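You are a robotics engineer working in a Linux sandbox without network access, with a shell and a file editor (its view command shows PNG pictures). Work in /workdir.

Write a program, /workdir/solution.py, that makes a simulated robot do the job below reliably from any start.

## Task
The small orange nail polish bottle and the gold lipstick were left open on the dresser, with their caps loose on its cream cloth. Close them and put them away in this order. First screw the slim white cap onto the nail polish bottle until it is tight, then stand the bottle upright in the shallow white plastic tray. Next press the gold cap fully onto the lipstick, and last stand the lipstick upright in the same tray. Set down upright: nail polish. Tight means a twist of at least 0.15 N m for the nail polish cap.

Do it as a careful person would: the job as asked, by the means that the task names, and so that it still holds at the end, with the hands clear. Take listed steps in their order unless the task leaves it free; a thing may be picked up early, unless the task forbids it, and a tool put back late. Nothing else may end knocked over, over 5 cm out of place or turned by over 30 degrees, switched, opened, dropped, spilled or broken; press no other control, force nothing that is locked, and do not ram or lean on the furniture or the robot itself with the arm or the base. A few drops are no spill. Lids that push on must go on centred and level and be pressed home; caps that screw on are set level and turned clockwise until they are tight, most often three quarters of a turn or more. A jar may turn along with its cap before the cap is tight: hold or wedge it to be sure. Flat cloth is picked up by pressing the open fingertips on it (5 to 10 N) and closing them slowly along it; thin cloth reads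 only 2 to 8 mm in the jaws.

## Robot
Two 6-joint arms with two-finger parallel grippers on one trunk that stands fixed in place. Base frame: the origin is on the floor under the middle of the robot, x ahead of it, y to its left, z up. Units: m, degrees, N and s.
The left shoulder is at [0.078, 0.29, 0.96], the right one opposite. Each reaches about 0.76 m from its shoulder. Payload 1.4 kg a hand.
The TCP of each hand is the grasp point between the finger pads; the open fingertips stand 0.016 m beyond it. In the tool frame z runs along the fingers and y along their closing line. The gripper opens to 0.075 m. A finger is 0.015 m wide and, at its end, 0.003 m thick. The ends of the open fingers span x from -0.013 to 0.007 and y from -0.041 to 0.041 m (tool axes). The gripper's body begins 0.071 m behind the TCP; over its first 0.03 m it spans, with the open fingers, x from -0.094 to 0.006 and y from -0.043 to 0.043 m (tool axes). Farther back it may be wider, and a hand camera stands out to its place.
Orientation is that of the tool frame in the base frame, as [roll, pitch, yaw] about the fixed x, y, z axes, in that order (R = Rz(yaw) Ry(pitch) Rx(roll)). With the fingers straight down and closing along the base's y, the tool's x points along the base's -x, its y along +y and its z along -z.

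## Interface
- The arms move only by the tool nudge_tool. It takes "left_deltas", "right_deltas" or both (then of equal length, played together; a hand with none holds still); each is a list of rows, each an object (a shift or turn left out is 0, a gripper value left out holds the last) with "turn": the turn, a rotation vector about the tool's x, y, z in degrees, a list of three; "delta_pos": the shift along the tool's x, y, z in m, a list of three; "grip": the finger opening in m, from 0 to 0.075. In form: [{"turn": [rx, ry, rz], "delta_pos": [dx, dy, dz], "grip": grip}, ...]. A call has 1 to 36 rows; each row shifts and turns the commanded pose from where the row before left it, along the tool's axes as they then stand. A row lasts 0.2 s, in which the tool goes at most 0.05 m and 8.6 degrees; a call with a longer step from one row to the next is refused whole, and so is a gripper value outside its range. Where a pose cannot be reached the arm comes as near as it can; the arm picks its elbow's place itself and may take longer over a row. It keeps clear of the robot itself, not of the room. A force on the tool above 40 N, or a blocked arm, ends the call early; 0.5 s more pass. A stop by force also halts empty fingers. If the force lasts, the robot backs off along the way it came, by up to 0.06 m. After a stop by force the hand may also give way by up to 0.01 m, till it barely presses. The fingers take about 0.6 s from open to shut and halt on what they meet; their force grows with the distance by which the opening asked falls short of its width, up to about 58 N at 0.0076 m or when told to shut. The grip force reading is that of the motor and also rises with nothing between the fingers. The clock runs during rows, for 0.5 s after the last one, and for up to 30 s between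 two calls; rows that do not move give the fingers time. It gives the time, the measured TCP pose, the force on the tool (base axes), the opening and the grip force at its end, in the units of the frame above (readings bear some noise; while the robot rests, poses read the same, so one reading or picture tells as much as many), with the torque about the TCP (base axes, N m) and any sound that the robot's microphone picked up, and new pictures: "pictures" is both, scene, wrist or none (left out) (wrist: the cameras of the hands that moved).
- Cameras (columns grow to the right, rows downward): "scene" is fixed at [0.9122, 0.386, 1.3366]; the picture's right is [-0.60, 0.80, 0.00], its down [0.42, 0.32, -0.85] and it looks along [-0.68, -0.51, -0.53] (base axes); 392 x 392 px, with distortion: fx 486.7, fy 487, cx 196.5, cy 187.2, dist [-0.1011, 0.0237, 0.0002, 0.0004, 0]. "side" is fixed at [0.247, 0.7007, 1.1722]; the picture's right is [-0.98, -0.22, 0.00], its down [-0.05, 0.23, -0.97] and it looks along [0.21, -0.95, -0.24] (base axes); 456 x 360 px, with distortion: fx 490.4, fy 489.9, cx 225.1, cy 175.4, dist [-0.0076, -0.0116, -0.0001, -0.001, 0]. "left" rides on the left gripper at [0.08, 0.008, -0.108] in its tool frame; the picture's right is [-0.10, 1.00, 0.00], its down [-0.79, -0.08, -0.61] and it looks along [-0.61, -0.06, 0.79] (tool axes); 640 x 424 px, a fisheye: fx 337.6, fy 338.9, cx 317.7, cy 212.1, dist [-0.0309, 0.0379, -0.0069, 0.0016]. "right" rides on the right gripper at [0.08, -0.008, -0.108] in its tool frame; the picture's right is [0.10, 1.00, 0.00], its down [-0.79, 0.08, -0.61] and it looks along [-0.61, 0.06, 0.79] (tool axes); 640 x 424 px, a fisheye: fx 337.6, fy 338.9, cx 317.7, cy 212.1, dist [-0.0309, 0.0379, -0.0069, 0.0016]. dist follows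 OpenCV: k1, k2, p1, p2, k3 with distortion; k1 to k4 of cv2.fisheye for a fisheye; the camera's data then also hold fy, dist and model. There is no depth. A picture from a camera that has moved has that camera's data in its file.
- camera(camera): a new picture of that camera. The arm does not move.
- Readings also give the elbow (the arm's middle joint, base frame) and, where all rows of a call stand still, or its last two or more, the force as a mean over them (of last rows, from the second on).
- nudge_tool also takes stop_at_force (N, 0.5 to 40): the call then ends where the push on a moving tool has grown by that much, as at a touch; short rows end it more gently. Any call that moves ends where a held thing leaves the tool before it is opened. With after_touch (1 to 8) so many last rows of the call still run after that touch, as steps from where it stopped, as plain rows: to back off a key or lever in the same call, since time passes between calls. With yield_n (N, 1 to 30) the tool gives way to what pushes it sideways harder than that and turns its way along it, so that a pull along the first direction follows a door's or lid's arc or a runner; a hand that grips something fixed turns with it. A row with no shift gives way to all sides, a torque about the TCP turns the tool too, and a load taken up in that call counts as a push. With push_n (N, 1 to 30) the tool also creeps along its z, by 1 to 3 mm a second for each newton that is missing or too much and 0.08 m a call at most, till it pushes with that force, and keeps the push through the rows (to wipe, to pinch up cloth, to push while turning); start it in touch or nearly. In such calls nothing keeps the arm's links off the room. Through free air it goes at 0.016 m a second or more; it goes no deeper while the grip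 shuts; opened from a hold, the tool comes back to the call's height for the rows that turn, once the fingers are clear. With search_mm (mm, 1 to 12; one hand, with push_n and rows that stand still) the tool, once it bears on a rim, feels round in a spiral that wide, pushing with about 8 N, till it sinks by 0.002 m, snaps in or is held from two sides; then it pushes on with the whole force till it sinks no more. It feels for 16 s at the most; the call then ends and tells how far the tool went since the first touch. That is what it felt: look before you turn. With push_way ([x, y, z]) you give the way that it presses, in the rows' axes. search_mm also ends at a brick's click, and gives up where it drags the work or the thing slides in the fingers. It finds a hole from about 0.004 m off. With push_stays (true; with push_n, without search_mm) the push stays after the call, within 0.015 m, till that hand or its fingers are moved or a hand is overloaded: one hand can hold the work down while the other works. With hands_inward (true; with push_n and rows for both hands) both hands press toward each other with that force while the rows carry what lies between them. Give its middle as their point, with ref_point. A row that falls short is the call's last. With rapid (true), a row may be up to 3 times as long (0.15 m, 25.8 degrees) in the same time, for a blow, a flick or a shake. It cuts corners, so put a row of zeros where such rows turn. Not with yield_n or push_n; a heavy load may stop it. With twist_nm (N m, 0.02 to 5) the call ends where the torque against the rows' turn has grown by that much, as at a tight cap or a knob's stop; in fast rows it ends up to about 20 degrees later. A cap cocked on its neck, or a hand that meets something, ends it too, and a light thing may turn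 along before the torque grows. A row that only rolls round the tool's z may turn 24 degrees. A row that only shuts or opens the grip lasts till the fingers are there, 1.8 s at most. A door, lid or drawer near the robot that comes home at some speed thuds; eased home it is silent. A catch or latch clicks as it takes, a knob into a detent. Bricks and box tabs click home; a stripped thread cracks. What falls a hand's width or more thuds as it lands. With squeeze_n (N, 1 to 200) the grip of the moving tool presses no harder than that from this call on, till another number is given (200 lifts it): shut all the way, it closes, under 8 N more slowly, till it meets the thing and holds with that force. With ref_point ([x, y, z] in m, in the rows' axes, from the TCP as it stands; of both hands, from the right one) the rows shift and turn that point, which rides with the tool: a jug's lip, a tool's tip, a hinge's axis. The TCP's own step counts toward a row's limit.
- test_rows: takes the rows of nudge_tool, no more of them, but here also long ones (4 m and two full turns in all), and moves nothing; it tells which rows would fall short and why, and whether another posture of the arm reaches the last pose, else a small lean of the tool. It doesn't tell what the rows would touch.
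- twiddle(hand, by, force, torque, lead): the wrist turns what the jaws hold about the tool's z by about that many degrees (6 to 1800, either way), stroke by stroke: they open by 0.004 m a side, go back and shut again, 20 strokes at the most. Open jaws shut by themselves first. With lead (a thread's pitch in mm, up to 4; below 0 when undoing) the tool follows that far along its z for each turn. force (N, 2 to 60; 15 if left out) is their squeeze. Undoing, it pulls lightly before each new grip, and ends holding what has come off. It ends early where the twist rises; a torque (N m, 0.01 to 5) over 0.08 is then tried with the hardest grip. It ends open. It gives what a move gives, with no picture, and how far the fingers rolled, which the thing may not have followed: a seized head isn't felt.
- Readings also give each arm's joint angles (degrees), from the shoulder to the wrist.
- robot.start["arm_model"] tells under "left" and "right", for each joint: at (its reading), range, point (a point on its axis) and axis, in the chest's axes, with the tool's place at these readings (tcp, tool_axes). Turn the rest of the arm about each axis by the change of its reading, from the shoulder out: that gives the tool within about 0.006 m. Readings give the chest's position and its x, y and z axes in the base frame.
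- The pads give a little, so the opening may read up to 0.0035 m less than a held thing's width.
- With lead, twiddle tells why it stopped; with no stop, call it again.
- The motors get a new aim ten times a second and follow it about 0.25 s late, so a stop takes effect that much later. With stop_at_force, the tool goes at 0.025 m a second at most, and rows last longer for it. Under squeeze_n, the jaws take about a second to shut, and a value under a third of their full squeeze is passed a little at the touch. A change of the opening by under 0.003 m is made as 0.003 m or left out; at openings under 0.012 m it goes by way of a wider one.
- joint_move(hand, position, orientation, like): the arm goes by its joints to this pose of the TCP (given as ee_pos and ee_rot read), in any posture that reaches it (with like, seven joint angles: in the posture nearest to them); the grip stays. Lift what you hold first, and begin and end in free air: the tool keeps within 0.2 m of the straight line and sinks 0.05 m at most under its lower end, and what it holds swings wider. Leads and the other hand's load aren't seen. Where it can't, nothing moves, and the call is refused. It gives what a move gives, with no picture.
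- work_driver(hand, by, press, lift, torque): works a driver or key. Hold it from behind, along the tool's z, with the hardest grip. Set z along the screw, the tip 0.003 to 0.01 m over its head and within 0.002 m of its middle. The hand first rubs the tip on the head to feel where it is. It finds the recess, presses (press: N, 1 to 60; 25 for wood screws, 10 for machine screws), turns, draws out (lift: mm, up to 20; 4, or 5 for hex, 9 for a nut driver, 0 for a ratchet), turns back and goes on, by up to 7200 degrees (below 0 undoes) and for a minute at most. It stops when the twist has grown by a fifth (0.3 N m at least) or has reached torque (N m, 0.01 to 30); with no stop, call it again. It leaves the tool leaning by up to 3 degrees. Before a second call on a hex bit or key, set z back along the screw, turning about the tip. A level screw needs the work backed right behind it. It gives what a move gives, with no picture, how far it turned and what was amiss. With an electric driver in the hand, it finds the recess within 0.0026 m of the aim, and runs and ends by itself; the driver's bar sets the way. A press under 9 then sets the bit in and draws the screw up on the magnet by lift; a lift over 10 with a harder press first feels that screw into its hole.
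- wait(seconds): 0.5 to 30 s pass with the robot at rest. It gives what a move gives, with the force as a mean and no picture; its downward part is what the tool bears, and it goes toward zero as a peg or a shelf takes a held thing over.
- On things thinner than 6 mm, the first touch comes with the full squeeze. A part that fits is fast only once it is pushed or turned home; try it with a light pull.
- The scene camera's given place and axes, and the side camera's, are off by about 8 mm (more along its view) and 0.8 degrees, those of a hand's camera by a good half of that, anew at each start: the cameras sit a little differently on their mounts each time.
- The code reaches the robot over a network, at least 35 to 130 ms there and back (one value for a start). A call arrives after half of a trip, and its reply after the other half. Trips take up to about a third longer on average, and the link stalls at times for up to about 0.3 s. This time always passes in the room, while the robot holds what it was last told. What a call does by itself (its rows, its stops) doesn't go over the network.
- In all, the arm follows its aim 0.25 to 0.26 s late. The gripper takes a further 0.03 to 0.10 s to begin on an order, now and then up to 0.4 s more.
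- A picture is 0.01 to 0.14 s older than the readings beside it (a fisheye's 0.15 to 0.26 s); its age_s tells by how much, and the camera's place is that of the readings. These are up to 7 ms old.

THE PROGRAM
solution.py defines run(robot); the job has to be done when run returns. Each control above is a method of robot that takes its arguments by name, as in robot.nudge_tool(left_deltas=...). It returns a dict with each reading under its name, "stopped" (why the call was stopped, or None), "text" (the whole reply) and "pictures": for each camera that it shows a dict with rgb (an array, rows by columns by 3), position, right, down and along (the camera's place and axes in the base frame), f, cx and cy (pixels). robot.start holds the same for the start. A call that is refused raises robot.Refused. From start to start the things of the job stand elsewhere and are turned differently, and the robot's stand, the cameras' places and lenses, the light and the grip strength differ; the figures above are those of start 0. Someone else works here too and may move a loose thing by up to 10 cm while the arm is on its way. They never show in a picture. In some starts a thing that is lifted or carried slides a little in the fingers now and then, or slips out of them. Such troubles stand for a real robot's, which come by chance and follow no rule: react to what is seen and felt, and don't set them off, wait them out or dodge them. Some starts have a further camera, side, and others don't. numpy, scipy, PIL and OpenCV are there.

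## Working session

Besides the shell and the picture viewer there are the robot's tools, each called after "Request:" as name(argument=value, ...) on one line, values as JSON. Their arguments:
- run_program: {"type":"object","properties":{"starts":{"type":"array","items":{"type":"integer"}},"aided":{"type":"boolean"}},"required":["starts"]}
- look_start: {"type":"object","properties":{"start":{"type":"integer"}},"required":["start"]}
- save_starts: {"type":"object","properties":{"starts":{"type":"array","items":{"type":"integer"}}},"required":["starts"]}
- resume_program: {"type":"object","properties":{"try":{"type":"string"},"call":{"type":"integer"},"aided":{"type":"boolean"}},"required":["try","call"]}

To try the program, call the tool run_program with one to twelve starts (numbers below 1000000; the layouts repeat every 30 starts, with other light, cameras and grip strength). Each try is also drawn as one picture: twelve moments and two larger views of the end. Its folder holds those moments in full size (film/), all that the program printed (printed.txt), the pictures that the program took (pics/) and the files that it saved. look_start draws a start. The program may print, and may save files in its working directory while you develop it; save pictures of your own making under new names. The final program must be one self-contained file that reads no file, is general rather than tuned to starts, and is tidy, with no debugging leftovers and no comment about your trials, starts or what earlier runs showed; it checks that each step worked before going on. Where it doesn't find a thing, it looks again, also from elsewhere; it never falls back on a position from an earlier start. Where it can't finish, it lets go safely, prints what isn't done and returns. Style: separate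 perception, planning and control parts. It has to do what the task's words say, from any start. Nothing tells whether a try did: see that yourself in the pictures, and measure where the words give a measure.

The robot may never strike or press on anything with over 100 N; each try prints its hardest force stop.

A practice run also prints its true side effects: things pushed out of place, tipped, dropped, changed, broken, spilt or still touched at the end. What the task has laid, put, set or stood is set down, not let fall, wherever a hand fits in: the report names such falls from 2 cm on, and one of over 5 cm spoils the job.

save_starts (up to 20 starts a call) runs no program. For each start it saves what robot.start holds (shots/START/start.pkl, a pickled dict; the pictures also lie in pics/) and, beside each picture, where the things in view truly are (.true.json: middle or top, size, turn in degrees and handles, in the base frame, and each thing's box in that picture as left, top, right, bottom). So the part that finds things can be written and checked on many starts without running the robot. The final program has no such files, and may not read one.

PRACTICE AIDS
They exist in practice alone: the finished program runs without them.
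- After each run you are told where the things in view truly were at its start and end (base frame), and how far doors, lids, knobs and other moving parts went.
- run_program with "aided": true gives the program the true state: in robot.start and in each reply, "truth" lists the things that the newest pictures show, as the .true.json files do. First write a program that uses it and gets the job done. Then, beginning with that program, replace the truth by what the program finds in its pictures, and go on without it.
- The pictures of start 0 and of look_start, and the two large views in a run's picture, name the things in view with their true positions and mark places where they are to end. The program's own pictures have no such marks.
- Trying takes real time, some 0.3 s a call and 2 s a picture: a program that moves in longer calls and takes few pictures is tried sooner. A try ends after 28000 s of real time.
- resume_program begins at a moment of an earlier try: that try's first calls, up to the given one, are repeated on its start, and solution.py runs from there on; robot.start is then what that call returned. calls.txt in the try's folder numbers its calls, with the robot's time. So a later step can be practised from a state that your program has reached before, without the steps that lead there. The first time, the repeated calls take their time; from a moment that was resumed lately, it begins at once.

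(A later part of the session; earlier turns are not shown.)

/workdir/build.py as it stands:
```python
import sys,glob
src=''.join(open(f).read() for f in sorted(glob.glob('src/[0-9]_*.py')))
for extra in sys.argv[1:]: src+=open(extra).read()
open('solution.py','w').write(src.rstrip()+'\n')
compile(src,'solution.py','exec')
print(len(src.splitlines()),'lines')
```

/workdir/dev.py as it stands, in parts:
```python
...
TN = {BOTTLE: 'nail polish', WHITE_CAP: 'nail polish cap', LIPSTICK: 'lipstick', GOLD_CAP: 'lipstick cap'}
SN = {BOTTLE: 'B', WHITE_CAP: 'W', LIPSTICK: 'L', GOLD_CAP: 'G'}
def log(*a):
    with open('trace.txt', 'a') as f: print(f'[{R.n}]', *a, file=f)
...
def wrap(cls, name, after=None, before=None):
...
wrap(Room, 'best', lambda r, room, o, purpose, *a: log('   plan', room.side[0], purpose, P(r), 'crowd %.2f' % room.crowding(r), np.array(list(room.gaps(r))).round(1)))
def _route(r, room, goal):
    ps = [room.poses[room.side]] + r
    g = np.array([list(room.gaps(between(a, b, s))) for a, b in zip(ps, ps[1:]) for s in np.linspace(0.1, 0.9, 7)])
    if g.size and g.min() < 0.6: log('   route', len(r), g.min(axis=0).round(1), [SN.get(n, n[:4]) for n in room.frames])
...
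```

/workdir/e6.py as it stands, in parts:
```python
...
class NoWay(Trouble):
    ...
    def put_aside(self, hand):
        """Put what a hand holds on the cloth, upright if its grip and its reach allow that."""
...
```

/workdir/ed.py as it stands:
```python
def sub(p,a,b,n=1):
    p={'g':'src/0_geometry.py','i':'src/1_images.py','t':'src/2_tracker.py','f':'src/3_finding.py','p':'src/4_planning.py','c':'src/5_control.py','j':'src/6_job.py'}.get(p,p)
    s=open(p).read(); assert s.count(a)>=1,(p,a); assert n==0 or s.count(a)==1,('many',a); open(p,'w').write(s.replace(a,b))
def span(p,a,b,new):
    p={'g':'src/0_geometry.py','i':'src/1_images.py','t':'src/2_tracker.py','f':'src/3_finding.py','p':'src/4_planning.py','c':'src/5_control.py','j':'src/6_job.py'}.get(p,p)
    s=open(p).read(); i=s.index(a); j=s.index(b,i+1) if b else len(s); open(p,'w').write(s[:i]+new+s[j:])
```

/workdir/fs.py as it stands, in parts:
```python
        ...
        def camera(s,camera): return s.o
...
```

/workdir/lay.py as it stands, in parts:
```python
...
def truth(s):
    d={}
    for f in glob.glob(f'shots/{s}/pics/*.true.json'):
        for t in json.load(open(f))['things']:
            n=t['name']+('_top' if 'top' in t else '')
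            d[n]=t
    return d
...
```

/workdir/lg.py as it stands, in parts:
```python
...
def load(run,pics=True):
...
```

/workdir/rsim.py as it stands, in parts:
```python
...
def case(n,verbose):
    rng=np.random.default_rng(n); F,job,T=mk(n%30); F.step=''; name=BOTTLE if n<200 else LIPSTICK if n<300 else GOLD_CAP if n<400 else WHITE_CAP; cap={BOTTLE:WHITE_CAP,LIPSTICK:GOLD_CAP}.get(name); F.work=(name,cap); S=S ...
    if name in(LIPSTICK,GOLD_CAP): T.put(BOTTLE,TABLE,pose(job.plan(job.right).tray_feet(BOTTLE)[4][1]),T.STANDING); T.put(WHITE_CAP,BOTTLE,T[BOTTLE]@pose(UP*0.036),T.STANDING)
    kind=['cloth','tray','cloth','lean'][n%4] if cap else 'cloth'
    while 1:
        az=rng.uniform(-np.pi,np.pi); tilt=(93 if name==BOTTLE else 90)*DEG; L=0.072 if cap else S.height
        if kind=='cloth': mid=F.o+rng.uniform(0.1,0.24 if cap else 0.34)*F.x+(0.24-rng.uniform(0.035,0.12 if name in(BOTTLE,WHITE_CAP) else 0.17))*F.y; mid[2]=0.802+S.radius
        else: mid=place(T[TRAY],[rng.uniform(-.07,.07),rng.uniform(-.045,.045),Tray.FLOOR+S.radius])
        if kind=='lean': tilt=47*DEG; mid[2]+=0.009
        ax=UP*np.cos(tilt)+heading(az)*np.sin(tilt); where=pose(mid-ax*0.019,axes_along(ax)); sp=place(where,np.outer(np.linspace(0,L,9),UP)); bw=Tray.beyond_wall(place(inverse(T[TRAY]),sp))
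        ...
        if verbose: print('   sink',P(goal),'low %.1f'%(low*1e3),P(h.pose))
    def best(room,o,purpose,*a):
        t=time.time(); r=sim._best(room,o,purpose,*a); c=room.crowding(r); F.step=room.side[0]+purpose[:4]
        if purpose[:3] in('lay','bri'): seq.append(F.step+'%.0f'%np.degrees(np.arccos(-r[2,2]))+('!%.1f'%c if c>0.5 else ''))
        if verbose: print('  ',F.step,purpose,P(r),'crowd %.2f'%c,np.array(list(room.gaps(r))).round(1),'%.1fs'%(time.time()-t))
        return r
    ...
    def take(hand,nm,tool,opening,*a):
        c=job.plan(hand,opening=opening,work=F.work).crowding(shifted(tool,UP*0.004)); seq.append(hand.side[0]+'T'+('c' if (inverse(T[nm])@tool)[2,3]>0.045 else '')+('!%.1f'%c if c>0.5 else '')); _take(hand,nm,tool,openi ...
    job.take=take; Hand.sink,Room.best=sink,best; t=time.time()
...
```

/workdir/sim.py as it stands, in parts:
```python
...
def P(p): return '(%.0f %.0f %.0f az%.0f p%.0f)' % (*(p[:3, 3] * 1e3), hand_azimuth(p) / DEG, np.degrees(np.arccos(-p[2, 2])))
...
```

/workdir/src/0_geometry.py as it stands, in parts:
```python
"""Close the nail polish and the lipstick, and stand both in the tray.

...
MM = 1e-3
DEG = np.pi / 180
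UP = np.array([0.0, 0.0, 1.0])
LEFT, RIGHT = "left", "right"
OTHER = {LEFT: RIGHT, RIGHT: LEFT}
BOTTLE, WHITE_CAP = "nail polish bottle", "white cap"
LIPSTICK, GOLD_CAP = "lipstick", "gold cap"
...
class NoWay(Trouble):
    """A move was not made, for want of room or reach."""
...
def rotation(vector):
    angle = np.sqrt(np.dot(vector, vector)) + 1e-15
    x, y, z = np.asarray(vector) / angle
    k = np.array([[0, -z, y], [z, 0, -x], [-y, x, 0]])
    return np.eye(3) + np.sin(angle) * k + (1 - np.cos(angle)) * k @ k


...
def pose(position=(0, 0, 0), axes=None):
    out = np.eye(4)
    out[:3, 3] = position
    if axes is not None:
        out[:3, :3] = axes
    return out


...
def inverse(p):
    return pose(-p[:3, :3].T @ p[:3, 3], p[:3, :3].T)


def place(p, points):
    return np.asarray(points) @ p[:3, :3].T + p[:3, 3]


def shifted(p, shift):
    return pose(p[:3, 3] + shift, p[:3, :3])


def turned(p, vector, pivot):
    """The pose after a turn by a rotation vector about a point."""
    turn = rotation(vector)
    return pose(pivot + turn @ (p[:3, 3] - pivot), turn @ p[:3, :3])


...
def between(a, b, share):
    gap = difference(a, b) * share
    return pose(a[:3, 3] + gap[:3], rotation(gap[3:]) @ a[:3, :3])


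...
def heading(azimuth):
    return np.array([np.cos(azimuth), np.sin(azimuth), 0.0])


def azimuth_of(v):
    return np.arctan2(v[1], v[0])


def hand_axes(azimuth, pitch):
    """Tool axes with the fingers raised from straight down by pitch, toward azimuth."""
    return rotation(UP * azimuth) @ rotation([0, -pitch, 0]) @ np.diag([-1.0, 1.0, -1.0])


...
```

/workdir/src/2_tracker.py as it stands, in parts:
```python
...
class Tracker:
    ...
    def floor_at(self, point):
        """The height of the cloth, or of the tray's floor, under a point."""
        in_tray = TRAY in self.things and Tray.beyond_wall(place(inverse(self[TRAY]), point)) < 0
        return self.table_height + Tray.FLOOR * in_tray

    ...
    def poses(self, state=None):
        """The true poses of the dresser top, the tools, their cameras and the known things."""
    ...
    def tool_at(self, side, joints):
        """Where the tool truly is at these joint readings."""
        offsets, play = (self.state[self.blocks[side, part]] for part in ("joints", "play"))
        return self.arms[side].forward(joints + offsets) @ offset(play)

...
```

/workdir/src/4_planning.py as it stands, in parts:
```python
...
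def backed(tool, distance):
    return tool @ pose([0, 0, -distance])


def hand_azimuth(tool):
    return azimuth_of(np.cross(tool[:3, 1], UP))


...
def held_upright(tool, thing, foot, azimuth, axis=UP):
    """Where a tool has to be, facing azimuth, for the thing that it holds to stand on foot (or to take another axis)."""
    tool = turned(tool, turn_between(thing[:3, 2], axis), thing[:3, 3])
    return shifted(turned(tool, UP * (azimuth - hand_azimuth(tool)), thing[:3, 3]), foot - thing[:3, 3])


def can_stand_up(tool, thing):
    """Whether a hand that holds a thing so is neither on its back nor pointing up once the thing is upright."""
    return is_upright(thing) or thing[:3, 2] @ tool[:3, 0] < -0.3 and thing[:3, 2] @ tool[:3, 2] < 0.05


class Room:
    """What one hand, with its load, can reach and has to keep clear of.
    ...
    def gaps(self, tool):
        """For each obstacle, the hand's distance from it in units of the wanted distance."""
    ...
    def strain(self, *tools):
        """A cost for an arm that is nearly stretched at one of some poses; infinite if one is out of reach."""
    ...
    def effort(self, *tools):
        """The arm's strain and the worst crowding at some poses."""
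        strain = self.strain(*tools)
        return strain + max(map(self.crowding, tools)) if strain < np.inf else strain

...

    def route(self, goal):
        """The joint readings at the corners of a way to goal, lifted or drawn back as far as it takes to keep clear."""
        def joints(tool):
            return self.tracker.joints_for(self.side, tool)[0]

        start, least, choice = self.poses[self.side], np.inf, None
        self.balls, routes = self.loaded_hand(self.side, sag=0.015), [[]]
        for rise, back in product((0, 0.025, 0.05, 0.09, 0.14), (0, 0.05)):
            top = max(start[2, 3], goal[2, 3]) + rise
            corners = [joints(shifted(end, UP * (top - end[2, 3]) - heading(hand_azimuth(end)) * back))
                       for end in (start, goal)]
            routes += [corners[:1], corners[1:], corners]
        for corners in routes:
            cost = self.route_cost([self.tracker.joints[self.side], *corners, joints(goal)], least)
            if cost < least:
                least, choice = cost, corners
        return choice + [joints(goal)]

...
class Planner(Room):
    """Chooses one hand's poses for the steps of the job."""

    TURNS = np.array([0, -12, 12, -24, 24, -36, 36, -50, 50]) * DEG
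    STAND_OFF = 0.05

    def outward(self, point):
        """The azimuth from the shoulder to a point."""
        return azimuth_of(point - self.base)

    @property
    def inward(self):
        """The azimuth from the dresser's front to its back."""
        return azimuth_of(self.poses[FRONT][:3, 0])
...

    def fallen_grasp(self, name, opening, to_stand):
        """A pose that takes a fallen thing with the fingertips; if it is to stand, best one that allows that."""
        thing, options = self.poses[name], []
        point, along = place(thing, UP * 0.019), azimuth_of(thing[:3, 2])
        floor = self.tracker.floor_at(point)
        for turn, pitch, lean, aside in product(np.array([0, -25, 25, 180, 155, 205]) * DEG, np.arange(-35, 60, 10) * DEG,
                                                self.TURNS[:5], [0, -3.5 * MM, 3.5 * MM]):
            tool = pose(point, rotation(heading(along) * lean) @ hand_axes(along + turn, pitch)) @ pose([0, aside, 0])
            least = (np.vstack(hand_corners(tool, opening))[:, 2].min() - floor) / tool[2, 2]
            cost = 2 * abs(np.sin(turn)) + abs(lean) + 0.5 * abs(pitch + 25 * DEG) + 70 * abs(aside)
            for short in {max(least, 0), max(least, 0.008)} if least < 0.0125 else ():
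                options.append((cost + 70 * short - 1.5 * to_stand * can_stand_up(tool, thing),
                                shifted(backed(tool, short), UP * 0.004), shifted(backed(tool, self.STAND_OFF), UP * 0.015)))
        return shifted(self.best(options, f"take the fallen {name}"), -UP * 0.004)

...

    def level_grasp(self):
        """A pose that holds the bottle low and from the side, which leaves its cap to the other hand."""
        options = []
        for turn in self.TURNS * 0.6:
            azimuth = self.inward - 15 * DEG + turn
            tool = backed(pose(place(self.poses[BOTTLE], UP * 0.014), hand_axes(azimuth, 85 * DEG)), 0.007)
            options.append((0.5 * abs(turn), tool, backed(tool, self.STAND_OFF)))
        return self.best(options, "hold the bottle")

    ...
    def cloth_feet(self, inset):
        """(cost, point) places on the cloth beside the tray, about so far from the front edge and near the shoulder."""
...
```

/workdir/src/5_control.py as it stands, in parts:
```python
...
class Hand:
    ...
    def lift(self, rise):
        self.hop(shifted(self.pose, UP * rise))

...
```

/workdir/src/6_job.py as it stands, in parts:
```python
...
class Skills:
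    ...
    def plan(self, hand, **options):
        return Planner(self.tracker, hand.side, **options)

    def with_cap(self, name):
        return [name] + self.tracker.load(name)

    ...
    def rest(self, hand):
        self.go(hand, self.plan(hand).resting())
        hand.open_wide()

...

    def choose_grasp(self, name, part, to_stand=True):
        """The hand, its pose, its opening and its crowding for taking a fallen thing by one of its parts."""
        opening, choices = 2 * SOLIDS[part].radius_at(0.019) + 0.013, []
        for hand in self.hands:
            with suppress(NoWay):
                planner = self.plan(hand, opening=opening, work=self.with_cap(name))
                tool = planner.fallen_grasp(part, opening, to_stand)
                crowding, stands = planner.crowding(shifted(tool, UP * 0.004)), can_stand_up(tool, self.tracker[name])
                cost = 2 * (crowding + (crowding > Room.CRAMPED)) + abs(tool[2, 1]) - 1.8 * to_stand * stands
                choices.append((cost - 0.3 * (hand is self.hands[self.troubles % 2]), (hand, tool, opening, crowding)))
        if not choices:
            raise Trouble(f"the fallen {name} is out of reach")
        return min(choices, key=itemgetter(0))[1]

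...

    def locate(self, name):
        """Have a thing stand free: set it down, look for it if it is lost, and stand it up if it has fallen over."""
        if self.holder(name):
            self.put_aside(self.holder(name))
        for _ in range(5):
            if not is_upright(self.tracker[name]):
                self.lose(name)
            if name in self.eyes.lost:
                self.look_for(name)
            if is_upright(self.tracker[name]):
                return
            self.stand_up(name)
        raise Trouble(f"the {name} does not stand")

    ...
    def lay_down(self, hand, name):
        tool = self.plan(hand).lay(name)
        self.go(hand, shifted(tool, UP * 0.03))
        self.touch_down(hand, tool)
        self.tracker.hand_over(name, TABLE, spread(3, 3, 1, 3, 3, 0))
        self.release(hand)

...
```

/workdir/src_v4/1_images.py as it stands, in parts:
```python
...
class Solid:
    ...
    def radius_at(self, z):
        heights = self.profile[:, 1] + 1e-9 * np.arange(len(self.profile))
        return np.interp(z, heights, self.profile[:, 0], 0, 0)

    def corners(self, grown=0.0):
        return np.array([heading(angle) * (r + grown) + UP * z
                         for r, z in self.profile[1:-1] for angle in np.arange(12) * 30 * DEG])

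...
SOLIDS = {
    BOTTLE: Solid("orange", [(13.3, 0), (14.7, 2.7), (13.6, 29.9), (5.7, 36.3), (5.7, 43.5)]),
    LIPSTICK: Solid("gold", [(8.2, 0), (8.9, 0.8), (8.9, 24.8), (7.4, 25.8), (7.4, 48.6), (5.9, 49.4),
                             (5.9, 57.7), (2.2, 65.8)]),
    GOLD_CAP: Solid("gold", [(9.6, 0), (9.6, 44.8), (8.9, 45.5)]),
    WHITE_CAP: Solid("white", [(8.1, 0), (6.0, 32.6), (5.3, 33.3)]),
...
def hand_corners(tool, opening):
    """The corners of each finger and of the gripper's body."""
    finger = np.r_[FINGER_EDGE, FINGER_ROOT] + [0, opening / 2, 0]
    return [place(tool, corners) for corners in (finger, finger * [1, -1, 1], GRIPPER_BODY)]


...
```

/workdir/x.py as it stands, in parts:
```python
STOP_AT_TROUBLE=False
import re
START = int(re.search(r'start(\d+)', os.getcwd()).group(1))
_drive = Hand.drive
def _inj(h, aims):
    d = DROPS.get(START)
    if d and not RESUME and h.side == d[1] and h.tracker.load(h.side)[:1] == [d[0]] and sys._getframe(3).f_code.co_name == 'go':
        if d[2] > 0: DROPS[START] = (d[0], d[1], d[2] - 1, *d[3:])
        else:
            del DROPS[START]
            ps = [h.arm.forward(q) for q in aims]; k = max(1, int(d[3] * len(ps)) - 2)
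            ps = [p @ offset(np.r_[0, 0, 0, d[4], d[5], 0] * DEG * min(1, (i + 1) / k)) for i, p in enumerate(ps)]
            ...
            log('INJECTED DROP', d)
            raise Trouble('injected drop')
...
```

```bash
cd /workdir && export OMP_NUM_THREADS=1; cat > e8.py <<'EOF'
from ed import *
span('p','    def best(','    def route(','''    def cheapest(self, options, further_cost=None):
        """Of some (cost, tool pose, poses on its way), the least cost in all and its tool pose, if any is tolerable."""
        least, choice = self.MOST_COST, None
        for cost, *tools in sorted(options, key=itemgetter(0)):
            if cost < least:
                cost += self.crowding(tools[0])
            if cost < least:
                cost += self.effort(*tools)
            if cost < least and further_cost:
                cost += further_cost(tools[0])
            if cost < least:
                least, choice = cost, tools[0]
        return least, choice

    def best(self, options, purpose, further_cost=None):
        choice = self.cheapest(options, further_cost)[1]
        if choice is None:
            raise NoWay(f"the {self.side} hand finds no way to {purpose}")
        return choice

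''')
span('p','    def fallen_grasp(','    def level_grasp(','''    def fallen_grasps(self, part, where, turns, pitches, asides):
        """(cost, pose a little above a grasp, stand-off) for taking a part that lies at this pose with the fingertips."""
        point, along = place(where, UP * self.FALLEN_GRIP), azimuth_of(where[:3, 2])
        floor, opening = self.tracker.floor_at(point), self.fallen_opening(part)
        for turn, pitch, lean, aside in product(np.array(turns) * DEG, np.array(pitches) * DEG, self.LEANS, asides):
            tool = pose(point, rotation(heading(along) * lean) @ hand_axes(along + turn, pitch)) @ pose([0, aside, 0])
            least = (np.vstack(hand_corners(tool, opening))[:, 2].min() - floor) / tool[2, 2]
            cost = 2 * abs(np.sin(turn)) + abs(lean) + 0.5 * abs(pitch + 25 * DEG) + 70 * abs(aside)
            for short in {max(least, 0), max(least, 0.008)} if least < 0.0125 else ():
                yield (cost + 70 * short, shifted(backed(tool, short), UP * self.FALLEN_PLAY),
                       shifted(backed(tool, self.STAND_OFF), UP * 0.015))

    @classmethod
    def fallen_opening(cls, part):
        return 2 * SOLIDS[part].radius_at(cls.FALLEN_GRIP) + 0.013

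    def fallen_grasp(self, part, to_stand):
        """The cost, the pose and the crowding of the best grasp: one to stand the part up, else one to turn it freely."""
        def detour(tool):
            if to_stand and can_stand_up(tool, where):
                return 0
            return 2.5 - 0.4 * np.cos(hand_azimuth(tool) - self.outward(tool[:3, 3]))

        where = self.poses[part]
        grasps = self.fallen_grasps(part, where, [0, -25, 25, 180, 155, 205], range(-35, 60, 10), [0, -3.5 * MM, 3.5 * MM])
        cost, tool = self.cheapest([(cost + detour(tools[0]), *tools) for cost, *tools in grasps],
                                   lambda tool: 2 * (self.crowding(tool) > self.CRAMPED))
        return (np.inf, None, np.inf) if tool is None else (cost, shifted(tool, -UP * self.FALLEN_PLAY), self.crowding(tool))

    def lay(self, name, part):
        """A pose in which the held thing lies on the cloth, best such that a hand can then stand it up by this part."""
        def raising(laid):
            where = shifted(laid, -UP * 0.01) @ inverse(tool) @ self.poses[part]
            costs = [hand.cheapest(hand.fallen_grasps(part, where, [0], [-15], [0]))[0] for hand in hands]
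            return min(3, *costs) + 2 * self.strain(laid)

        hands = [Planner(self.tracker, side, self.fallen_opening(part), alone=True) for side in OTHER]
        tool, thing, options = self.poses[self.side], self.poses[name], []
        seat, feet = inverse(tool) @ thing, sorted(self.cloth_feet(0.08), key=itemgetter(0))[:12:3]
        gripped, level = pose(tool[:3, 3], thing[:3, :3]), thing[:3, 2] * [1, 1, 0]
        for (cost, foot), turn, lean, tip in product(feet, np.arange(-120, 121, 20) * DEG, self.LEANS, self.LEANS[::2]):
            laid = held_upright(tool, gripped, foot, self.outward(foot) + turn, level)
            laid = turned(turned(laid, -laid[:3, 1] * tip, foot), (laid @ seat)[:3, 2] * lean, foot)
            laid = shifted(laid, UP * (foot[2] - place(laid @ seat, SOLIDS[name].corners())[:, 2].min()))
            options.append((cost / 2 + abs(laid[2, 1]) + 5 * tip, shifted(laid, UP * 0.01), laid, shifted(laid, UP * 0.03)))
        return shifted(self.best(options, f"lay the {name} down", raising), -UP * 0.01)

    def bring(self, name, feet, rise=0.03):
        """A pose in which the held thing stands upright on one of the (cost, point) feet, and the hand touches nothing."""
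        def touching(tool):
            return self.MOST_COST * (min(self.gaps(shifted(tool, -UP * 0.006))) < 0)

        options = []
        for (cost, foot), turn in product(feet, self.TURNS):
            tool = held_upright(self.poses[self.side], self.poses[name], foot, self.outward(foot) + turn)
            options.append((cost + 0.5 * abs(turn), shifted(tool, UP * 0.01), tool, shifted(tool, UP * rise)))
        return shifted(self.best(options, f"bring the {name} to its place", touching), -UP * 0.01)

''')
sub('p','''    STAND_OFF = 0.05
''','''    LEANS = TURNS[:5]
    STAND_OFF = 0.05
    FALLEN_GRIP, FALLEN_PLAY = 0.019, 0.004
''')
span('j','    def choose_grasp(','    def locate(','''    def handle(self, name):
        """The part by which a fallen thing is stood up; a closed lipstick can only be gripped by its cap."""
        return name if name == BOTTLE else self.with_cap(name)[-1]

    def choose_grasp(self, name, part):
        """The hand, its pose and its crowding for taking a fallen thing by one of its parts."""
        choices = []
        for hand in self.hands:
            planner = self.plan(hand, opening=Planner.fallen_opening(part), work=self.with_cap(name))
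            cost, *grasp = planner.fallen_grasp(part, to_stand=part == self.handle(name))
            choices.append((cost - 0.2 * (hand is self.hands[self.troubles % 2]), hand, *grasp))
        return min(choices, key=itemgetter(0))[1:]

    def stand_up(self, name):
        """Stand a fallen thing on the cloth; if it lies the wrong way for that, lay it down better.

        A bottle whose body leaves no room for the fingers is first lifted out by its cap.
        """
        for hand in self.hands:
            self.put_aside(hand)
            self.rest(hand)
        for part in dict.fromkeys([self.handle(name), self.with_cap(name)[-1]]):
            hand, tool, crowding = self.choose_grasp(name, part)
            if crowding < Room.CRAMPED:
                break
        if tool is None:
            raise NoWay(f"the fallen {name} is out of reach")
        self.take(hand, name, tool, Planner.fallen_opening(part), 45)
        hand.lift(0.045)
        if part != self.handle(name):
            self.lay_down(hand, name)
        self.put_aside(hand)

''')
sub('j','self.plan(hand).lay(name)','self.plan(hand).lay(name, self.handle(name))')
sub('rsim.py',"F.step=''; name=","F.step=''; job.troubles=1; name=")
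sub('rsim.py',"[2,3]>0.045 else '')+('!%.1f'%c if c>0.5 else ''));","[2,3]>0.036 else '')+('!%.1f'%c if c>0.5 else '')); F.step=hand.side[0]+'take'; verbose and print('   take',hand.side,P(tool),np.array(list(job.plan(hand,opening=opening,work=F.work).gaps(tool))).round(1));")
EOF
python3 e8.py; python3 build.py; (python3 rsim.py 0-30 > o1.txt 2>&1 & python3 rsim.py 36 48 53 55 200-216 > o2.txt 2>&1; wait); cat o1.txt o2.txt | sed 's/nail polish //' | cut -c1-170
```

```text
2215 lines
0 cloth az49 ok lT lbrin78 |  6s
1 tray az162 ok rT!0.5 rbrin68 |  5s
2 cloth az57 ok lT lbrin88 |  9s
3 lean az-40 ok lT!0.8 lbrin92 | tray -1(ltake) 5s
4 cloth az160 ok rT rbrin58 |  6s
5 tray az180 ok rT!0.6 rbrin68 |  5s
6 cloth az-45 ok lT llay 36 lT lbrin65 | elbow 14(ltake) 26s
7 lean az19 ok lT!0.8 lbrin69 | tray -0(ltake) 10s
8 cloth az-62 ok rT!0.7 rbrin88 |  6s
9 tray az-99 ok lT!0.8 lbrin88 |  6s
10 cloth az68 ok lT lbrin68 |  8s
11 lean az-170 ok rTc rlay 38 lT lbrin75 | tray -0(rtake) 35s
12 cloth az-90 ok lT lbrin88 |  6s
13 tray az-150 ok rT!0.8 rlay 15 lT llay 28 lT lbrin65 |  42s
14 cloth az119 ok lT!0.8 llay 42 lT lbrin65 |  28s
15 lean az-87 ok lT!0.8 lbrin86 | tray -1(ltake) 9s
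16 cloth az24 ok lT lbrin78 |  7s
17 tray az-26 ok rT rbrin88 |  4s
18 cloth az-36 ok lT llay 21 lT lbrin65 |  26s
19 lean az3 ok lT!0.8 lbrin86 | tray -1(ltake) 7s
20 cloth az8 ok lT lbrin88 |  5s
21 tray az63 ok lT lbrin78 |  5s
22 cloth az55 ok lT lbrin68 |  8s
23 lean az117 ok rT!0.8 rbrin47 | tray -1(rtake) 11s
24 cloth az-61 ok lT llay 30 lT lbrin65 |  19s
25 tray az15 ok rT!0.8 rbrin88 |  5s
26 cloth az77 ok lT lbrin58 | flow 5(r(313) 5s
27 lean az-75 ok lT!0.8 lbrin86 | tray -0(ltake) 7s
28 cloth az127 ok rT rbrin58 |  6s
29 tray az-162 ok lT lbrin88 |  6s
36 cloth az13 ok lT lbrin88 |  8s
48 cloth az-40 ok lT llay 30 lT lbrin65 |  26s
53 tray az-176 ok lT lbrin78 |  7s
55 lean az165 ok lT llay 53 lT lbrin65 |  27s
200 cloth az53 ok lTc lbrin75 |  6s
201 tray az177 ok lTc!2.5 lbrin85 | tray -0(ltake) thing -0(ltake) 9s
202 cloth az-55 ok lTc!1.2 llay 45 lTc!0.7 lbrin85 |  28s
203 lean az174 ok rTc!0.6 rbrin27 | tray -1(rtake) 9s
204 cloth az13 ok lTc!0.5 llay 46 lTc lbrin85 |  24s
205 tray az-111 the fallen lipstick is out of reach  |  2s
206 cloth az130 ok rTc!0.8 rbrin55 | flow 5(r(313) 5s
207 lean az75 ok rTc!0.6 rbrin46 | tray -1(rtake) 9s
208 cloth az164 ok rTc rbrin75 |  6s
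209 tray az-77 ok lTc!0.6 llay 37 lTc lbrin75 |  30s
210 cloth az80 ok lTc lbrin65 |  7s
211 lean az-44 ok lTc!1.5 lbrin92 | tray -1(ltake) 8s
212 cloth az178 ok rTc!0.5 rbrin65 |  6s
213 tray az54 ok rTc!0.8 rbrin85 |  5s
214 cloth az145 ok rTc!0.8 rbrin55 |  6s
215 lean az42 ok rTc!0.8 rbrin62 | tray -0(rtake) thing -14(rbrin) 6s
```

```bash
cd /workdir && export OMP_NUM_THREADS=1; cat > e9.py <<'EOF'
from ed import *
span('j','        for part in dict.fromkeys(','        if tool is None:','''        part, top = self.handle(name), self.with_cap(name)[-1]
        hand, tool, crowding = self.choose_grasp(name, part)
        if part != top and crowding > 0.65 and (by_top := self.choose_grasp(name, top))[2] < crowding - 0.15:
            part, (hand, tool, _) = top, by_top
''')
EOF
python3 e9.py; cat > inj.py <<'EOF'
# start: (thing, hand, n-th long move with it, share, tilt about tool x,y)
DROPS = {231: (BOTTLE, LEFT, 0, 0.85, 15, 0), 233: (LIPSTICK, LEFT, 0, 0.5, 10, 0), 234: (BOTTLE, LEFT, 0, 0.5, 15, 0), 235: (BOTTLE, LEFT, 0, 0.65, -15, 0), 236: (BOTTLE, LEFT, 0, 0.95, 0, 0),
         237: (BOTTLE, LEFT, 0, 0.45, 0, 20), 238: (BOTTLE, LEFT, 0, 0.7, 0, -15)}
UNTIL_BOTTLE = {s for s, d in DROPS.items() if d[0] in (BOTTLE, WHITE_CAP)}
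def _peek(j, hand, tool):
    if sys._getframe(2).f_code.co_name == 'lay_down':
        R.camera(camera=hand.side); n = j.tracker.load(hand.side)[0]; t = R.truth[TN[n]]
        log('   laying: tilt est %.0f' % np.degrees(np.arccos(j.tracker[n][2, 2])), 'true', t['tilt'], t['n'])
wrap(Skills, 'touch_down', before=_peek)
EOF
python3 - <<'EOF'
from ed import *
sub('dev.py','''def _route(r, room, goal):
    ps = [room.poses[room.side]] + r
    g = np.array([list(room.gaps(between(a, b, s))) for a, b in zip(ps, ps[1:]) for s in np.linspace(0.1, 0.9, 7)])''','''wrap(Skills, 'choose_grasp', lambda r, j, n, part: log('   grasp', r[0].side[0], SN[part], r[1] is not None and P(r[1]), 'crowd %.2f' % r[2]))
def _route(r, room, goal):
    ps = [room.tracker.joints[room.side]] + r
    g = np.array([list(room.gaps(room.tracker.tool_at(room.side, a + s * (b - a)))) for a, b in zip(ps, ps[1:]) for s in np.linspace(0.1, 0.9, 7)])''')
EOF
python3 rsim.py 3 13 | cut -c1-150; python3 build.py dev.py inj.py x.py
```

```text
3 lean az-40 ok lTc llay 17 lT lbrin75 | tray -1(ltake) 19s
13 tray az-150 ok rT!0.8 rlay 15 lT llay 28 lT lbrin65 |  56s
2352 lines
```

Request:
run_program(starts=[231,233,234,235,236,237,238], aided=true)

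```text
start 231: the program ran to its end; ended at 407 s after 227 calls; force stops 0; side effects: nail polish tipped; pod tray was pushed out of place; nail polish/cap is still touched; picture: runs/036_start231/film.png
truly, at the start (base frame, m): nail polish middle [0.579, 0.066, 0.824], turned 121.0 degrees; pod tray top [0.459, -0.06, 0.806], turned 48.0 degrees; lipstick middle [0.64, -0.007, 0.835], turned -42.0 degrees; music box winding key middle [0.473, -0.163, 0.842], turned to -0.0 degrees (shut 0.0, open 360.0); pod tray middle [0.459, -0.06, 0.819], turned 48.0 degrees; music box swan middle [0.547, -0.191, 0.915], turned to 0.1 degrees (shut 0.0, open 360.0); music box middle [0.549, -0.193, 0.835], turned -112.0 degrees; nail polish cap middle [0.644, 0.177, 0.818], turned -42.0 degrees
truly, at the end (base frame, m): nail polish middle [0.167, 0.238, 1.008], turned -148.0 degrees; pod tray top [0.472, 0.018, 0.806], turned 24.0 degrees; lipstick middle [0.641, -0.007, 0.835], turned -42.0 degrees; nail polish cap middle [0.198, 0.222, 1.009], turned 20.0 degrees; music box winding key middle [0.474, -0.163, 0.842], turned to -0.0 degrees (shut 0.0, open 360.0); music box swan middle [0.548, -0.191, 0.915], turned to 0.1 degrees (shut 0.0, open 360.0); music box middle [0.549, -0.193, 0.835], turned -112.0 degrees; pod tray middle [0.472, 0.018, 0.819], turned 24.0 degrees
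truly, parts that move: music box winding key turns from 0 (shut) to 360 (open) degrees: -0 at the start, -0 to -0 on the way, -0 at the end; music box swan turns from 0 (shut) to 360 (open) degrees: 0.1 at the start, 0.1 to 0.1 on the way, 0.1 at the end; dresser lamp knob turns from 0 (shut) to 90 (open) degrees: 0 at the start, 0 to 0 on the way, 0 at the end; dresser top right drawer slides from 0 (shut) to 349 (open) mm: 0 at the start, 0 to 0 on the way, 0 at the end; dresser top left drawer slides from 0 (shut) to 349 (open) mm: 0 at the start, 0 to 0 on the way, 0 at the end
Trying to screw the white cap tight: injected drop
Trying to screw the white cap tight: the fingers missed the white cap
Trying to let go: the left hand has met something
Trying to screw the white cap tight: the fingers missed the white cap
Trying to let go: the left hand has met something
Trying to screw the white cap tight: the fingers missed the white cap
Trying to let go: the left hand has met something
Trying to screw the white cap tight: the fingers missed the white cap
Trying to let go: the left hand has met something
Trying to screw the white cap tight: the fingers missed the white cap
Trying to let go: the left hand has met something
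Trying to screw the white cap tight: the fingers missed the white cap
Trying to let go: the left hand has met something
Trying to screw the white cap tight: the right hand cannot reach [ 0.41 -0.08  0.97]
Trying to let go: the left hand has met something
Trying to let go: the left hand has met something
Not done: screw the white cap tight; stand the nail polish in the tray; set the gold cap on the lipstick; press the gold cap home; stand the lipstick in the tray.
calls 227 cpu 69

start 233: the program ran to its end; ended at 628 s after 387 calls; force stops 0; side effects: lipstick tipped; picture: runs/036_start233/film.png
truly, at the start (base frame, m): nail polish middle [0.566, 0.075, 0.824], turned -108.0 degrees; pod tray top [0.403, -0.089, 0.806], turned 41.0 degrees; lipstick middle [0.555, -0.012, 0.835], turned -34.0 degrees; pod tray middle [0.403, -0.089, 0.819], turned 41.0 degrees; music box winding key middle [0.452, -0.163, 0.842], turned to -0.0 degrees (shut 0.0, open 360.0); music box swan middle [0.525, -0.194, 0.915], turned to 0.1 degrees (shut 0.0, open 360.0); music box middle [0.526, -0.196, 0.835], turned -114.0 degrees; nail polish cap middle [0.636, 0.17, 0.818], turned -44.0 degrees
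truly, at the end (base frame, m): nail polish middle [0.376, -0.115, 0.828], turned -104.0 degrees; pod tray top [0.403, -0.089, 0.806], turned 41.0 degrees; lipstick middle [0.428, -0.066, 0.845], turned 155.0 degrees; nail polish cap middle [0.376, -0.115, 0.859], turned 38.0 degrees; music box winding key middle [0.452, -0.163, 0.842], turned to -0.0 degrees (shut 0.0, open 360.0); pod tray middle [0.403, -0.089, 0.819], turned 41.0 degrees; lipstick cap middle [0.428, -0.066, 0.828], turned 180.0 degrees; music box swan middle [0.525, -0.194, 0.915], turned to 0.1 degrees (shut 0.0, open 360.0); music box middle [0.526, -0.196, 0.835], turned -114.0 degrees
truly, parts that move: music box winding key turns from 0 (shut) to 360 (open) degrees: -0 at the start, -0 to -0 on the way, -0 at the end; music box swan turns from 0 (shut) to 360 (open) degrees: 0.1 at the start, 0.1 to 0.1 on the way, 0.1 at the end; dresser lamp knob turns from 0 (shut) to 90 (open) degrees: 0 at the start, 0 to 0 on the way, 0 at the end; dresser top right drawer slides from 0 (shut) to 349 (open) mm: 0 at the start, 0 to 0 on the way, 0 at the end; dresser middle right drawer slides from 0 (shut) to 349 (open) mm: 0 at the start, 0 to 0 on the way, 0 at the end
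Trying to stand the lipstick in the tray: injected drop
Done.
calls 387 cpu 96

start 234: the program ran to its end; ended at 439 s after 255 calls; force stops 0; side effects: none; picture: runs/036_start234/film.png
truly, at the start (base frame, m): nail polish middle [0.504, 0.029, 0.824], turned 106.0 degrees; pod tray top [0.345, -0.136, 0.806], turned -134.0 degrees; lipstick middle [0.57, -0.054, 0.835], turned -46.0 degrees; music box swan middle [0.462, -0.23, 0.915], turned to 0.1 degrees (shut 0.0, open 360.0); music box winding key middle [0.39, -0.196, 0.842], turned to -0.0 degrees (shut 0.0, open 360.0); pod tray middle [0.345, -0.136, 0.819], turned -134.0 degrees; music box middle [0.463, -0.232, 0.835], turned -116.0 degrees; silk flower basket middle [0.586, -0.24, 0.961], turned -46.0 degrees; nail polish cap middle [0.588, 0.129, 0.818], turned -46.0 degrees
truly, at the end (base frame, m): nail polish middle [0.321, -0.16, 0.828], turned 157.0 degrees; pod tray top [0.344, -0.134, 0.806], turned -135.0 degrees; lipstick middle [0.57, -0.054, 0.835], turned -46.0 degrees; nail polish cap middle [0.321, -0.16, 0.859], turned 89.0 degrees; pod tray middle [0.344, -0.134, 0.819], turned -135.0 degrees; music box winding key middle [0.391, -0.196, 0.842], turned to 0.0 degrees (shut 0.0, open 360.0); music box swan middle [0.462, -0.23, 0.915], turned to 0.1 degrees (shut 0.0, open 360.0); music box middle [0.464, -0.232, 0.835], turned -116.0 degrees; silk flower basket middle [0.586, -0.24, 0.961], turned -46.0 degrees; dresser top right drawer middle [0.54, -0.038, 0.623], slid to 0.0 (shut 0.0, open 0.349); lipstick cap middle [0.658, 0.057, 0.824], turned -46.0 degrees; dresser lamp knob middle [0.705, -0.047, 0.82], turned to 0.0 degrees (shut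 0.0, open 90.0)
truly, parts that move: music box swan turns from 0 (shut) to 360 (open) degrees: 0.1 at the start, 0.1 to 0.1 on the way, 0.1 at the end; music box winding key turns from 0 (shut) to 360 (open) degrees: -0 at the start, -0 to -0 on the way, 0 at the end; dresser lamp knob turns from 0 (shut) to 90 (open) degrees: 0 at the start, 0 to 0 on the way, 0 at the end; dresser top right drawer slides from 0 (shut) to 349 (open) mm: 0 at the start, 0 to 0 on the way, 0 at the end; dresser top left drawer slides from 0 (shut) to 349 (open) mm: 0 at the start, 0 to 0 on the way, 0 at the end; dresser middle right drawer slides from 0 (shut) to 349 (open) mm: 0 at the start, 0 to 0 on the way, 0 at the end
Trying to screw the white cap tight: injected drop
Trying to stand the nail polish in the tray: stopped in row 8 (right hand): the held thing left the tool; the commanded pose is now the measured one
calls 255 cpu 54

start 235: the program ran to its end; ended at 335 s after 218 calls; force stops 0; side effects: none; picture: runs/036_start235/film.png
truly, at the start (base frame, m): nail polish middle [0.508, 0.062, 0.824], turned -23.0 degrees; pod tray top [0.401, -0.078, 0.806], turned 52.0 degrees; lipstick middle [0.524, -0.049, 0.835], turned -135.0 degrees; pod tray middle [0.401, -0.078, 0.819], turned 52.0 degrees; music box winding key middle [0.422, -0.18, 0.842], turned to -0.0 degrees (shut 0.0, open 360.0); music box swan middle [0.497, -0.204, 0.915], turned to 0.1 degrees (shut 0.0, open 360.0); music box middle [0.499, -0.205, 0.835], turned -108.0 degrees; nail polish cap middle [0.571, 0.17, 0.818], turned -38.0 degrees; lipstick cap middle [0.649, 0.108, 0.824], turned -38.0 degrees; silk flower basket middle [0.621, -0.195, 0.961],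 turned -38.0 degrees
truly, at the end (base frame, m): nail polish middle [0.383, -0.108, 0.828], turned 63.0 degrees; pod tray top [0.401, -0.078, 0.806], turned 52.0 degrees; lipstick middle [0.524, -0.049, 0.835], turned -135.0 degrees; nail polish cap middle [0.383, -0.108, 0.859], turned 127.0 degrees; pod tray middle [0.401, -0.078, 0.819], turned 52.0 degrees; music box winding key middle [0.422, -0.18, 0.842], turned to 0.0 degrees (shut 0.0, open 360.0); music box swan middle [0.497, -0.204, 0.915], turned to 0.1 degrees (shut 0.0, open 360.0); music box middle [0.499, -0.205, 0.835], turned -108.0 degrees; silk flower basket middle [0.621, -0.195, 0.961], turned -38.0 degrees; dresser top right drawer middle [0.547, -0.002, 0.623], slid to 0.0 (shut 0.0, open 0.349); lipstick cap middle [0.649, 0.108, 0.824], turned -38.0 degrees; dresser lamp knob middle [0.711, 0.013, 0.82], turned to 0.0 degrees (shut 0.0, open 90.0); lace runner middle [0.723, 0.085, 0.801], turned -38.0 degrees; dresser lamp middle [0.764, -0.029, 1.031], turned -128.0 degrees
truly, parts that move: music box winding key turns from 0 (shut) to 360 (open) degrees: -0 at the start, -0 to -0 on the way, 0 at the end; music box swan turns from 0 (shut) to 360 (open) degrees: 0.1 at the start, 0.1 to 0.1 on the way, 0.1 at the end; dresser lamp knob turns from 0 (shut) to 90 (open) degrees: 0 at the start, 0 to 0 on the way, 0 at the end; dresser top right drawer slides from 0 (shut) to 349 (open) mm: 0 at the start, 0 to 0 on the way, 0 at the end; dresser top left drawer slides from 0 (shut) to 349 (open) mm: 0 at the start, 0 to 0 on the way, 0 at the end
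Trying to screw the white cap tight: injected drop
calls 218 cpu 41

start 236: the program ran to its end; ended at 403 s after 224 calls; force stops 0; side effects: nail polish tipped; pod tray was pushed out of place; nail polish/cap is still touched; picture: runs/036_start236/film.png
truly, at the start (base frame, m): nail polish middle [0.525, -0.048, 0.824], turned 103.0 degrees; pod tray top [0.391, -0.161, 0.806], turned 42.0 degrees; lipstick middle [0.576, -0.129, 0.835], turned -48.0 degrees; music box winding key middle [0.393, -0.265, 0.842], turned to -0.0 degrees (shut 0.0, open 360.0); pod tray middle [0.391, -0.161, 0.819], turned 42.0 degrees; music box swan middle [0.464, -0.301, 0.915], turned to 0.1 degrees (shut 0.0, open 360.0); music box middle [0.465, -0.303, 0.835], turned -118.0 degrees; silk flower basket middle [0.587, -0.314, 0.961], turned -48.0 degrees; nail polish cap middle [0.6, 0.054, 0.818], turned -48.0 degrees
truly, at the end (base frame, m): nail polish middle [0.172, 0.223, 0.987], turned 90.0 degrees; pod tray top [0.439, -0.104, 0.806], turned 27.0 degrees; lipstick middle [0.576, -0.129, 0.835], turned -48.0 degrees; nail polish cap middle [0.202, 0.207, 0.994], turned -25.0 degrees; music box winding key middle [0.393, -0.265, 0.842], turned to 0.0 degrees (shut 0.0, open 360.0); music box swan middle [0.464, -0.301, 0.915], turned to 0.1 degrees (shut 0.0, open 360.0); pod tray middle [0.439, -0.104, 0.819], turned 27.0 degrees; music box middle [0.465, -0.303, 0.835], turned -118.0 degrees; silk flower basket middle [0.588, -0.314, 0.961], turned -48.0 degrees
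truly, parts that move: music box winding key turns from 0 (shut) to 360 (open) degrees: -0 at the start, -0 to -0 on the way, 0 at the end; music box swan turns from 0 (shut) to 360 (open) degrees: 0.1 at the start, 0.1 to 0.1 on the way, 0.1 at the end; dresser lamp knob turns from 0 (shut) to 90 (open) degrees: 0 at the start, 0 to 0 on the way, 0 at the end; dresser top right drawer slides from 0 (shut) to 349 (open) mm: 0 at the start, 0 to 0 on the way, 0 at the end; dresser top left drawer slides from 0 (shut) to 349 (open) mm: 0 at the start, 0 to 0 on the way, 0 at the end
Trying to screw the white cap tight: injected drop
Trying to screw the white cap tight: the fingers missed the white cap
Trying to let go: the left hand has met something
Trying to screw the white cap tight: the fingers missed the white cap
Trying to let go: the left hand has met something
Trying to screw the white cap tight: the fingers missed the white cap
Trying to let go: the left hand has met something
Trying to screw the white cap tight: the fingers missed the white cap
Trying to let go: the left hand has met something
Trying to screw the white cap tight: the fingers missed the white cap
Trying to let go: the left hand has met something
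Trying to screw the white cap tight: the fingers missed the white cap
Trying to let go: the left hand has met something
Trying to screw the white cap tight: the fingers missed the white cap
Trying to let go: the left hand has met something
Trying to let go: the left hand has met something
Not done: screw the white cap tight; stand the nail polish in the tray; set the gold cap on the lipstick; press the gold cap home; stand the lipstick in the tray.
calls 224 cpu 56

start 237: the program ran to its end; ended at 385 s after 242 calls; force stops 0; side effects: none; picture: runs/036_start237/film.png
truly, at the start (base frame, m): nail polish middle [0.499, 0.072, 0.824], turned 12.0 degrees; pod tray top [0.423, -0.046, 0.806], turned 48.0 degrees; lipstick middle [0.604, 0.007, 0.835], turned -42.0 degrees; music box winding key middle [0.437, -0.149, 0.842], turned to -0.0 degrees (shut 0.0, open 360.0); pod tray middle [0.423, -0.046, 0.819], turned 48.0 degrees; music box swan middle [0.511, -0.177, 0.915], turned to 0.1 degrees (shut 0.0, open 360.0); music box middle [0.512, -0.179, 0.835], turned -112.0 degrees; nail polish cap middle [0.608, 0.191, 0.818], turned -42.0 degrees; silk flower basket middle [0.635, -0.176, 0.961], turned -42.0 degrees
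truly, at the end (base frame, m): nail polish middle [0.4, -0.074, 0.828], turned 5.0 degrees; pod tray top [0.423, -0.046, 0.806], turned 48.0 degrees; lipstick middle [0.604, 0.007, 0.835], turned -42.0 degrees; nail polish cap middle [0.4, -0.074, 0.859], turned 27.0 degrees; pod tray middle [0.423, -0.046, 0.819], turned 48.0 degrees; music box winding key middle [0.437, -0.149, 0.842], turned to 0.0 degrees (shut 0.0, open 360.0); music box swan middle [0.511, -0.177, 0.915], turned to 0.1 degrees (shut 0.0, open 360.0); music box middle [0.513, -0.179, 0.835], turned -112.0 degrees; silk flower basket middle [0.636, -0.176, 0.961], turned -42.0 degrees; dresser top right drawer middle [0.574, 0.021, 0.623], slid to 0.0 (shut 0.0, open 0.349); lipstick cap middle [0.683, 0.125, 0.824], turned -42.0 degrees; dresser lamp knob middle [0.738, 0.025, 0.82], turned to 0.0 degrees (shut 0.0, open 90.0); lace runner middle [0.755, 0.097, 0.801], turned -42.0 degrees; dresser lamp middle [0.789, -0.019, 1.031], turned -132.0 degrees
truly, parts that move: music box winding key turns from 0 (shut) to 360 (open) degrees: -0 at the start, -0 to -0 on the way, 0 at the end; music box swan turns from 0 (shut) to 360 (open) degrees: 0.1 at the start, 0.1 to 0.1 on the way, 0.1 at the end; dresser lamp knob turns from 0 (shut) to 90 (open) degrees: 0 at the start, 0 to 0 on the way, 0 at the end; dresser top right drawer slides from 0 (shut) to 349 (open) mm: 0 at the start, 0 to 0 on the way, 0 at the end; dresser top left drawer slides from 0 (shut) to 349 (open) mm: 0 at the start, 0 to 0 on the way, 0 at the end
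Trying to screw the white cap tight: injected drop
calls 242 cpu 48

start 238: the program ran to its end; ended at 247 s after 171 calls; force stops 0; side effects: none; picture: runs/036_start238/film.png
truly, at the start (base frame, m): nail polish middle [0.449, 0.04, 0.824], turned -80.0 degrees; pod tray top [0.367, -0.076, 0.806], turned 47.0 degrees; lipstick middle [0.549, -0.026, 0.835], turned -43.0 degrees; music box winding key middle [0.379, -0.179, 0.842], turned to -0.0 degrees (shut 0.0, open 360.0); pod tray middle [0.367, -0.076, 0.819], turned 47.0 degrees; music box swan middle [0.453, -0.208, 0.915], turned to 0.1 degrees (shut 0.0, open 360.0); music box middle [0.454, -0.21, 0.835], turned -113.0 degrees; nail polish cap middle [0.555, 0.159, 0.818], turned -43.0 degrees; lipstick cap middle [0.629, 0.091, 0.824], turned -43.0 degrees; silk flower basket middle [0.577, -0.21, 0.961], turned -43.0 degrees
truly, at the end (base frame, m): nail polish middle [0.338, -0.112, 0.828], turned -51.0 degrees; pod tray top [0.367, -0.076, 0.806], turned 47.0 degrees; lipstick middle [0.549, -0.026, 0.835], turned -43.0 degrees; nail polish cap middle [0.338, -0.112, 0.859], turned 63.0 degrees; music box winding key middle [0.379, -0.179, 0.842], turned to 0.0 degrees (shut 0.0, open 360.0); pod tray middle [0.367, -0.076, 0.819], turned 47.0 degrees; music box swan middle [0.453, -0.208, 0.915], turned to 0.1 degrees (shut 0.0, open 360.0); music box middle [0.454, -0.21, 0.835], turned -113.0 degrees; silk flower basket middle [0.577, -0.21, 0.961], turned -43.0 degrees; dresser top right drawer middle [0.518, -0.011, 0.623], slid to 0.0 (shut 0.0, open 0.349); lipstick cap middle [0.629, 0.091, 0.824], turned -43.0 degrees; dresser lamp knob middle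 [0.683, -0.009, 0.82], turned to 0.0 degrees (shut 0.0, open 90.0); lace runner middle [0.701, 0.062, 0.801], turned -43.0 degrees; dresser lamp middle [0.733, -0.055, 1.031], turned -133.0 degrees
truly, parts that move: music box winding key turns from 0 (shut) to 360 (open) degrees: -0 at the start, -0 to -0 on the way, 0 at the end; music box swan turns from 0 (shut) to 360 (open) degrees: 0.1 at the start, 0.1 to 0.1 on the way, 0.1 at the end; dresser lamp knob turns from 0 (shut) to 90 (open) degrees: 0 at the start, 0 to 0 on the way, 0 at the end; dresser top right drawer slides from 0 (shut) to 349 (open) mm: 0 at the start, 0 to 0 on the way, 0 at the end; dresser top left drawer slides from 0 (shut) to 349 (open) mm: 0 at the start, 0 to 0 on the way, 0 at the end
Trying to screw the white cap tight: the left arm is held back
calls 171 cpu 27
```

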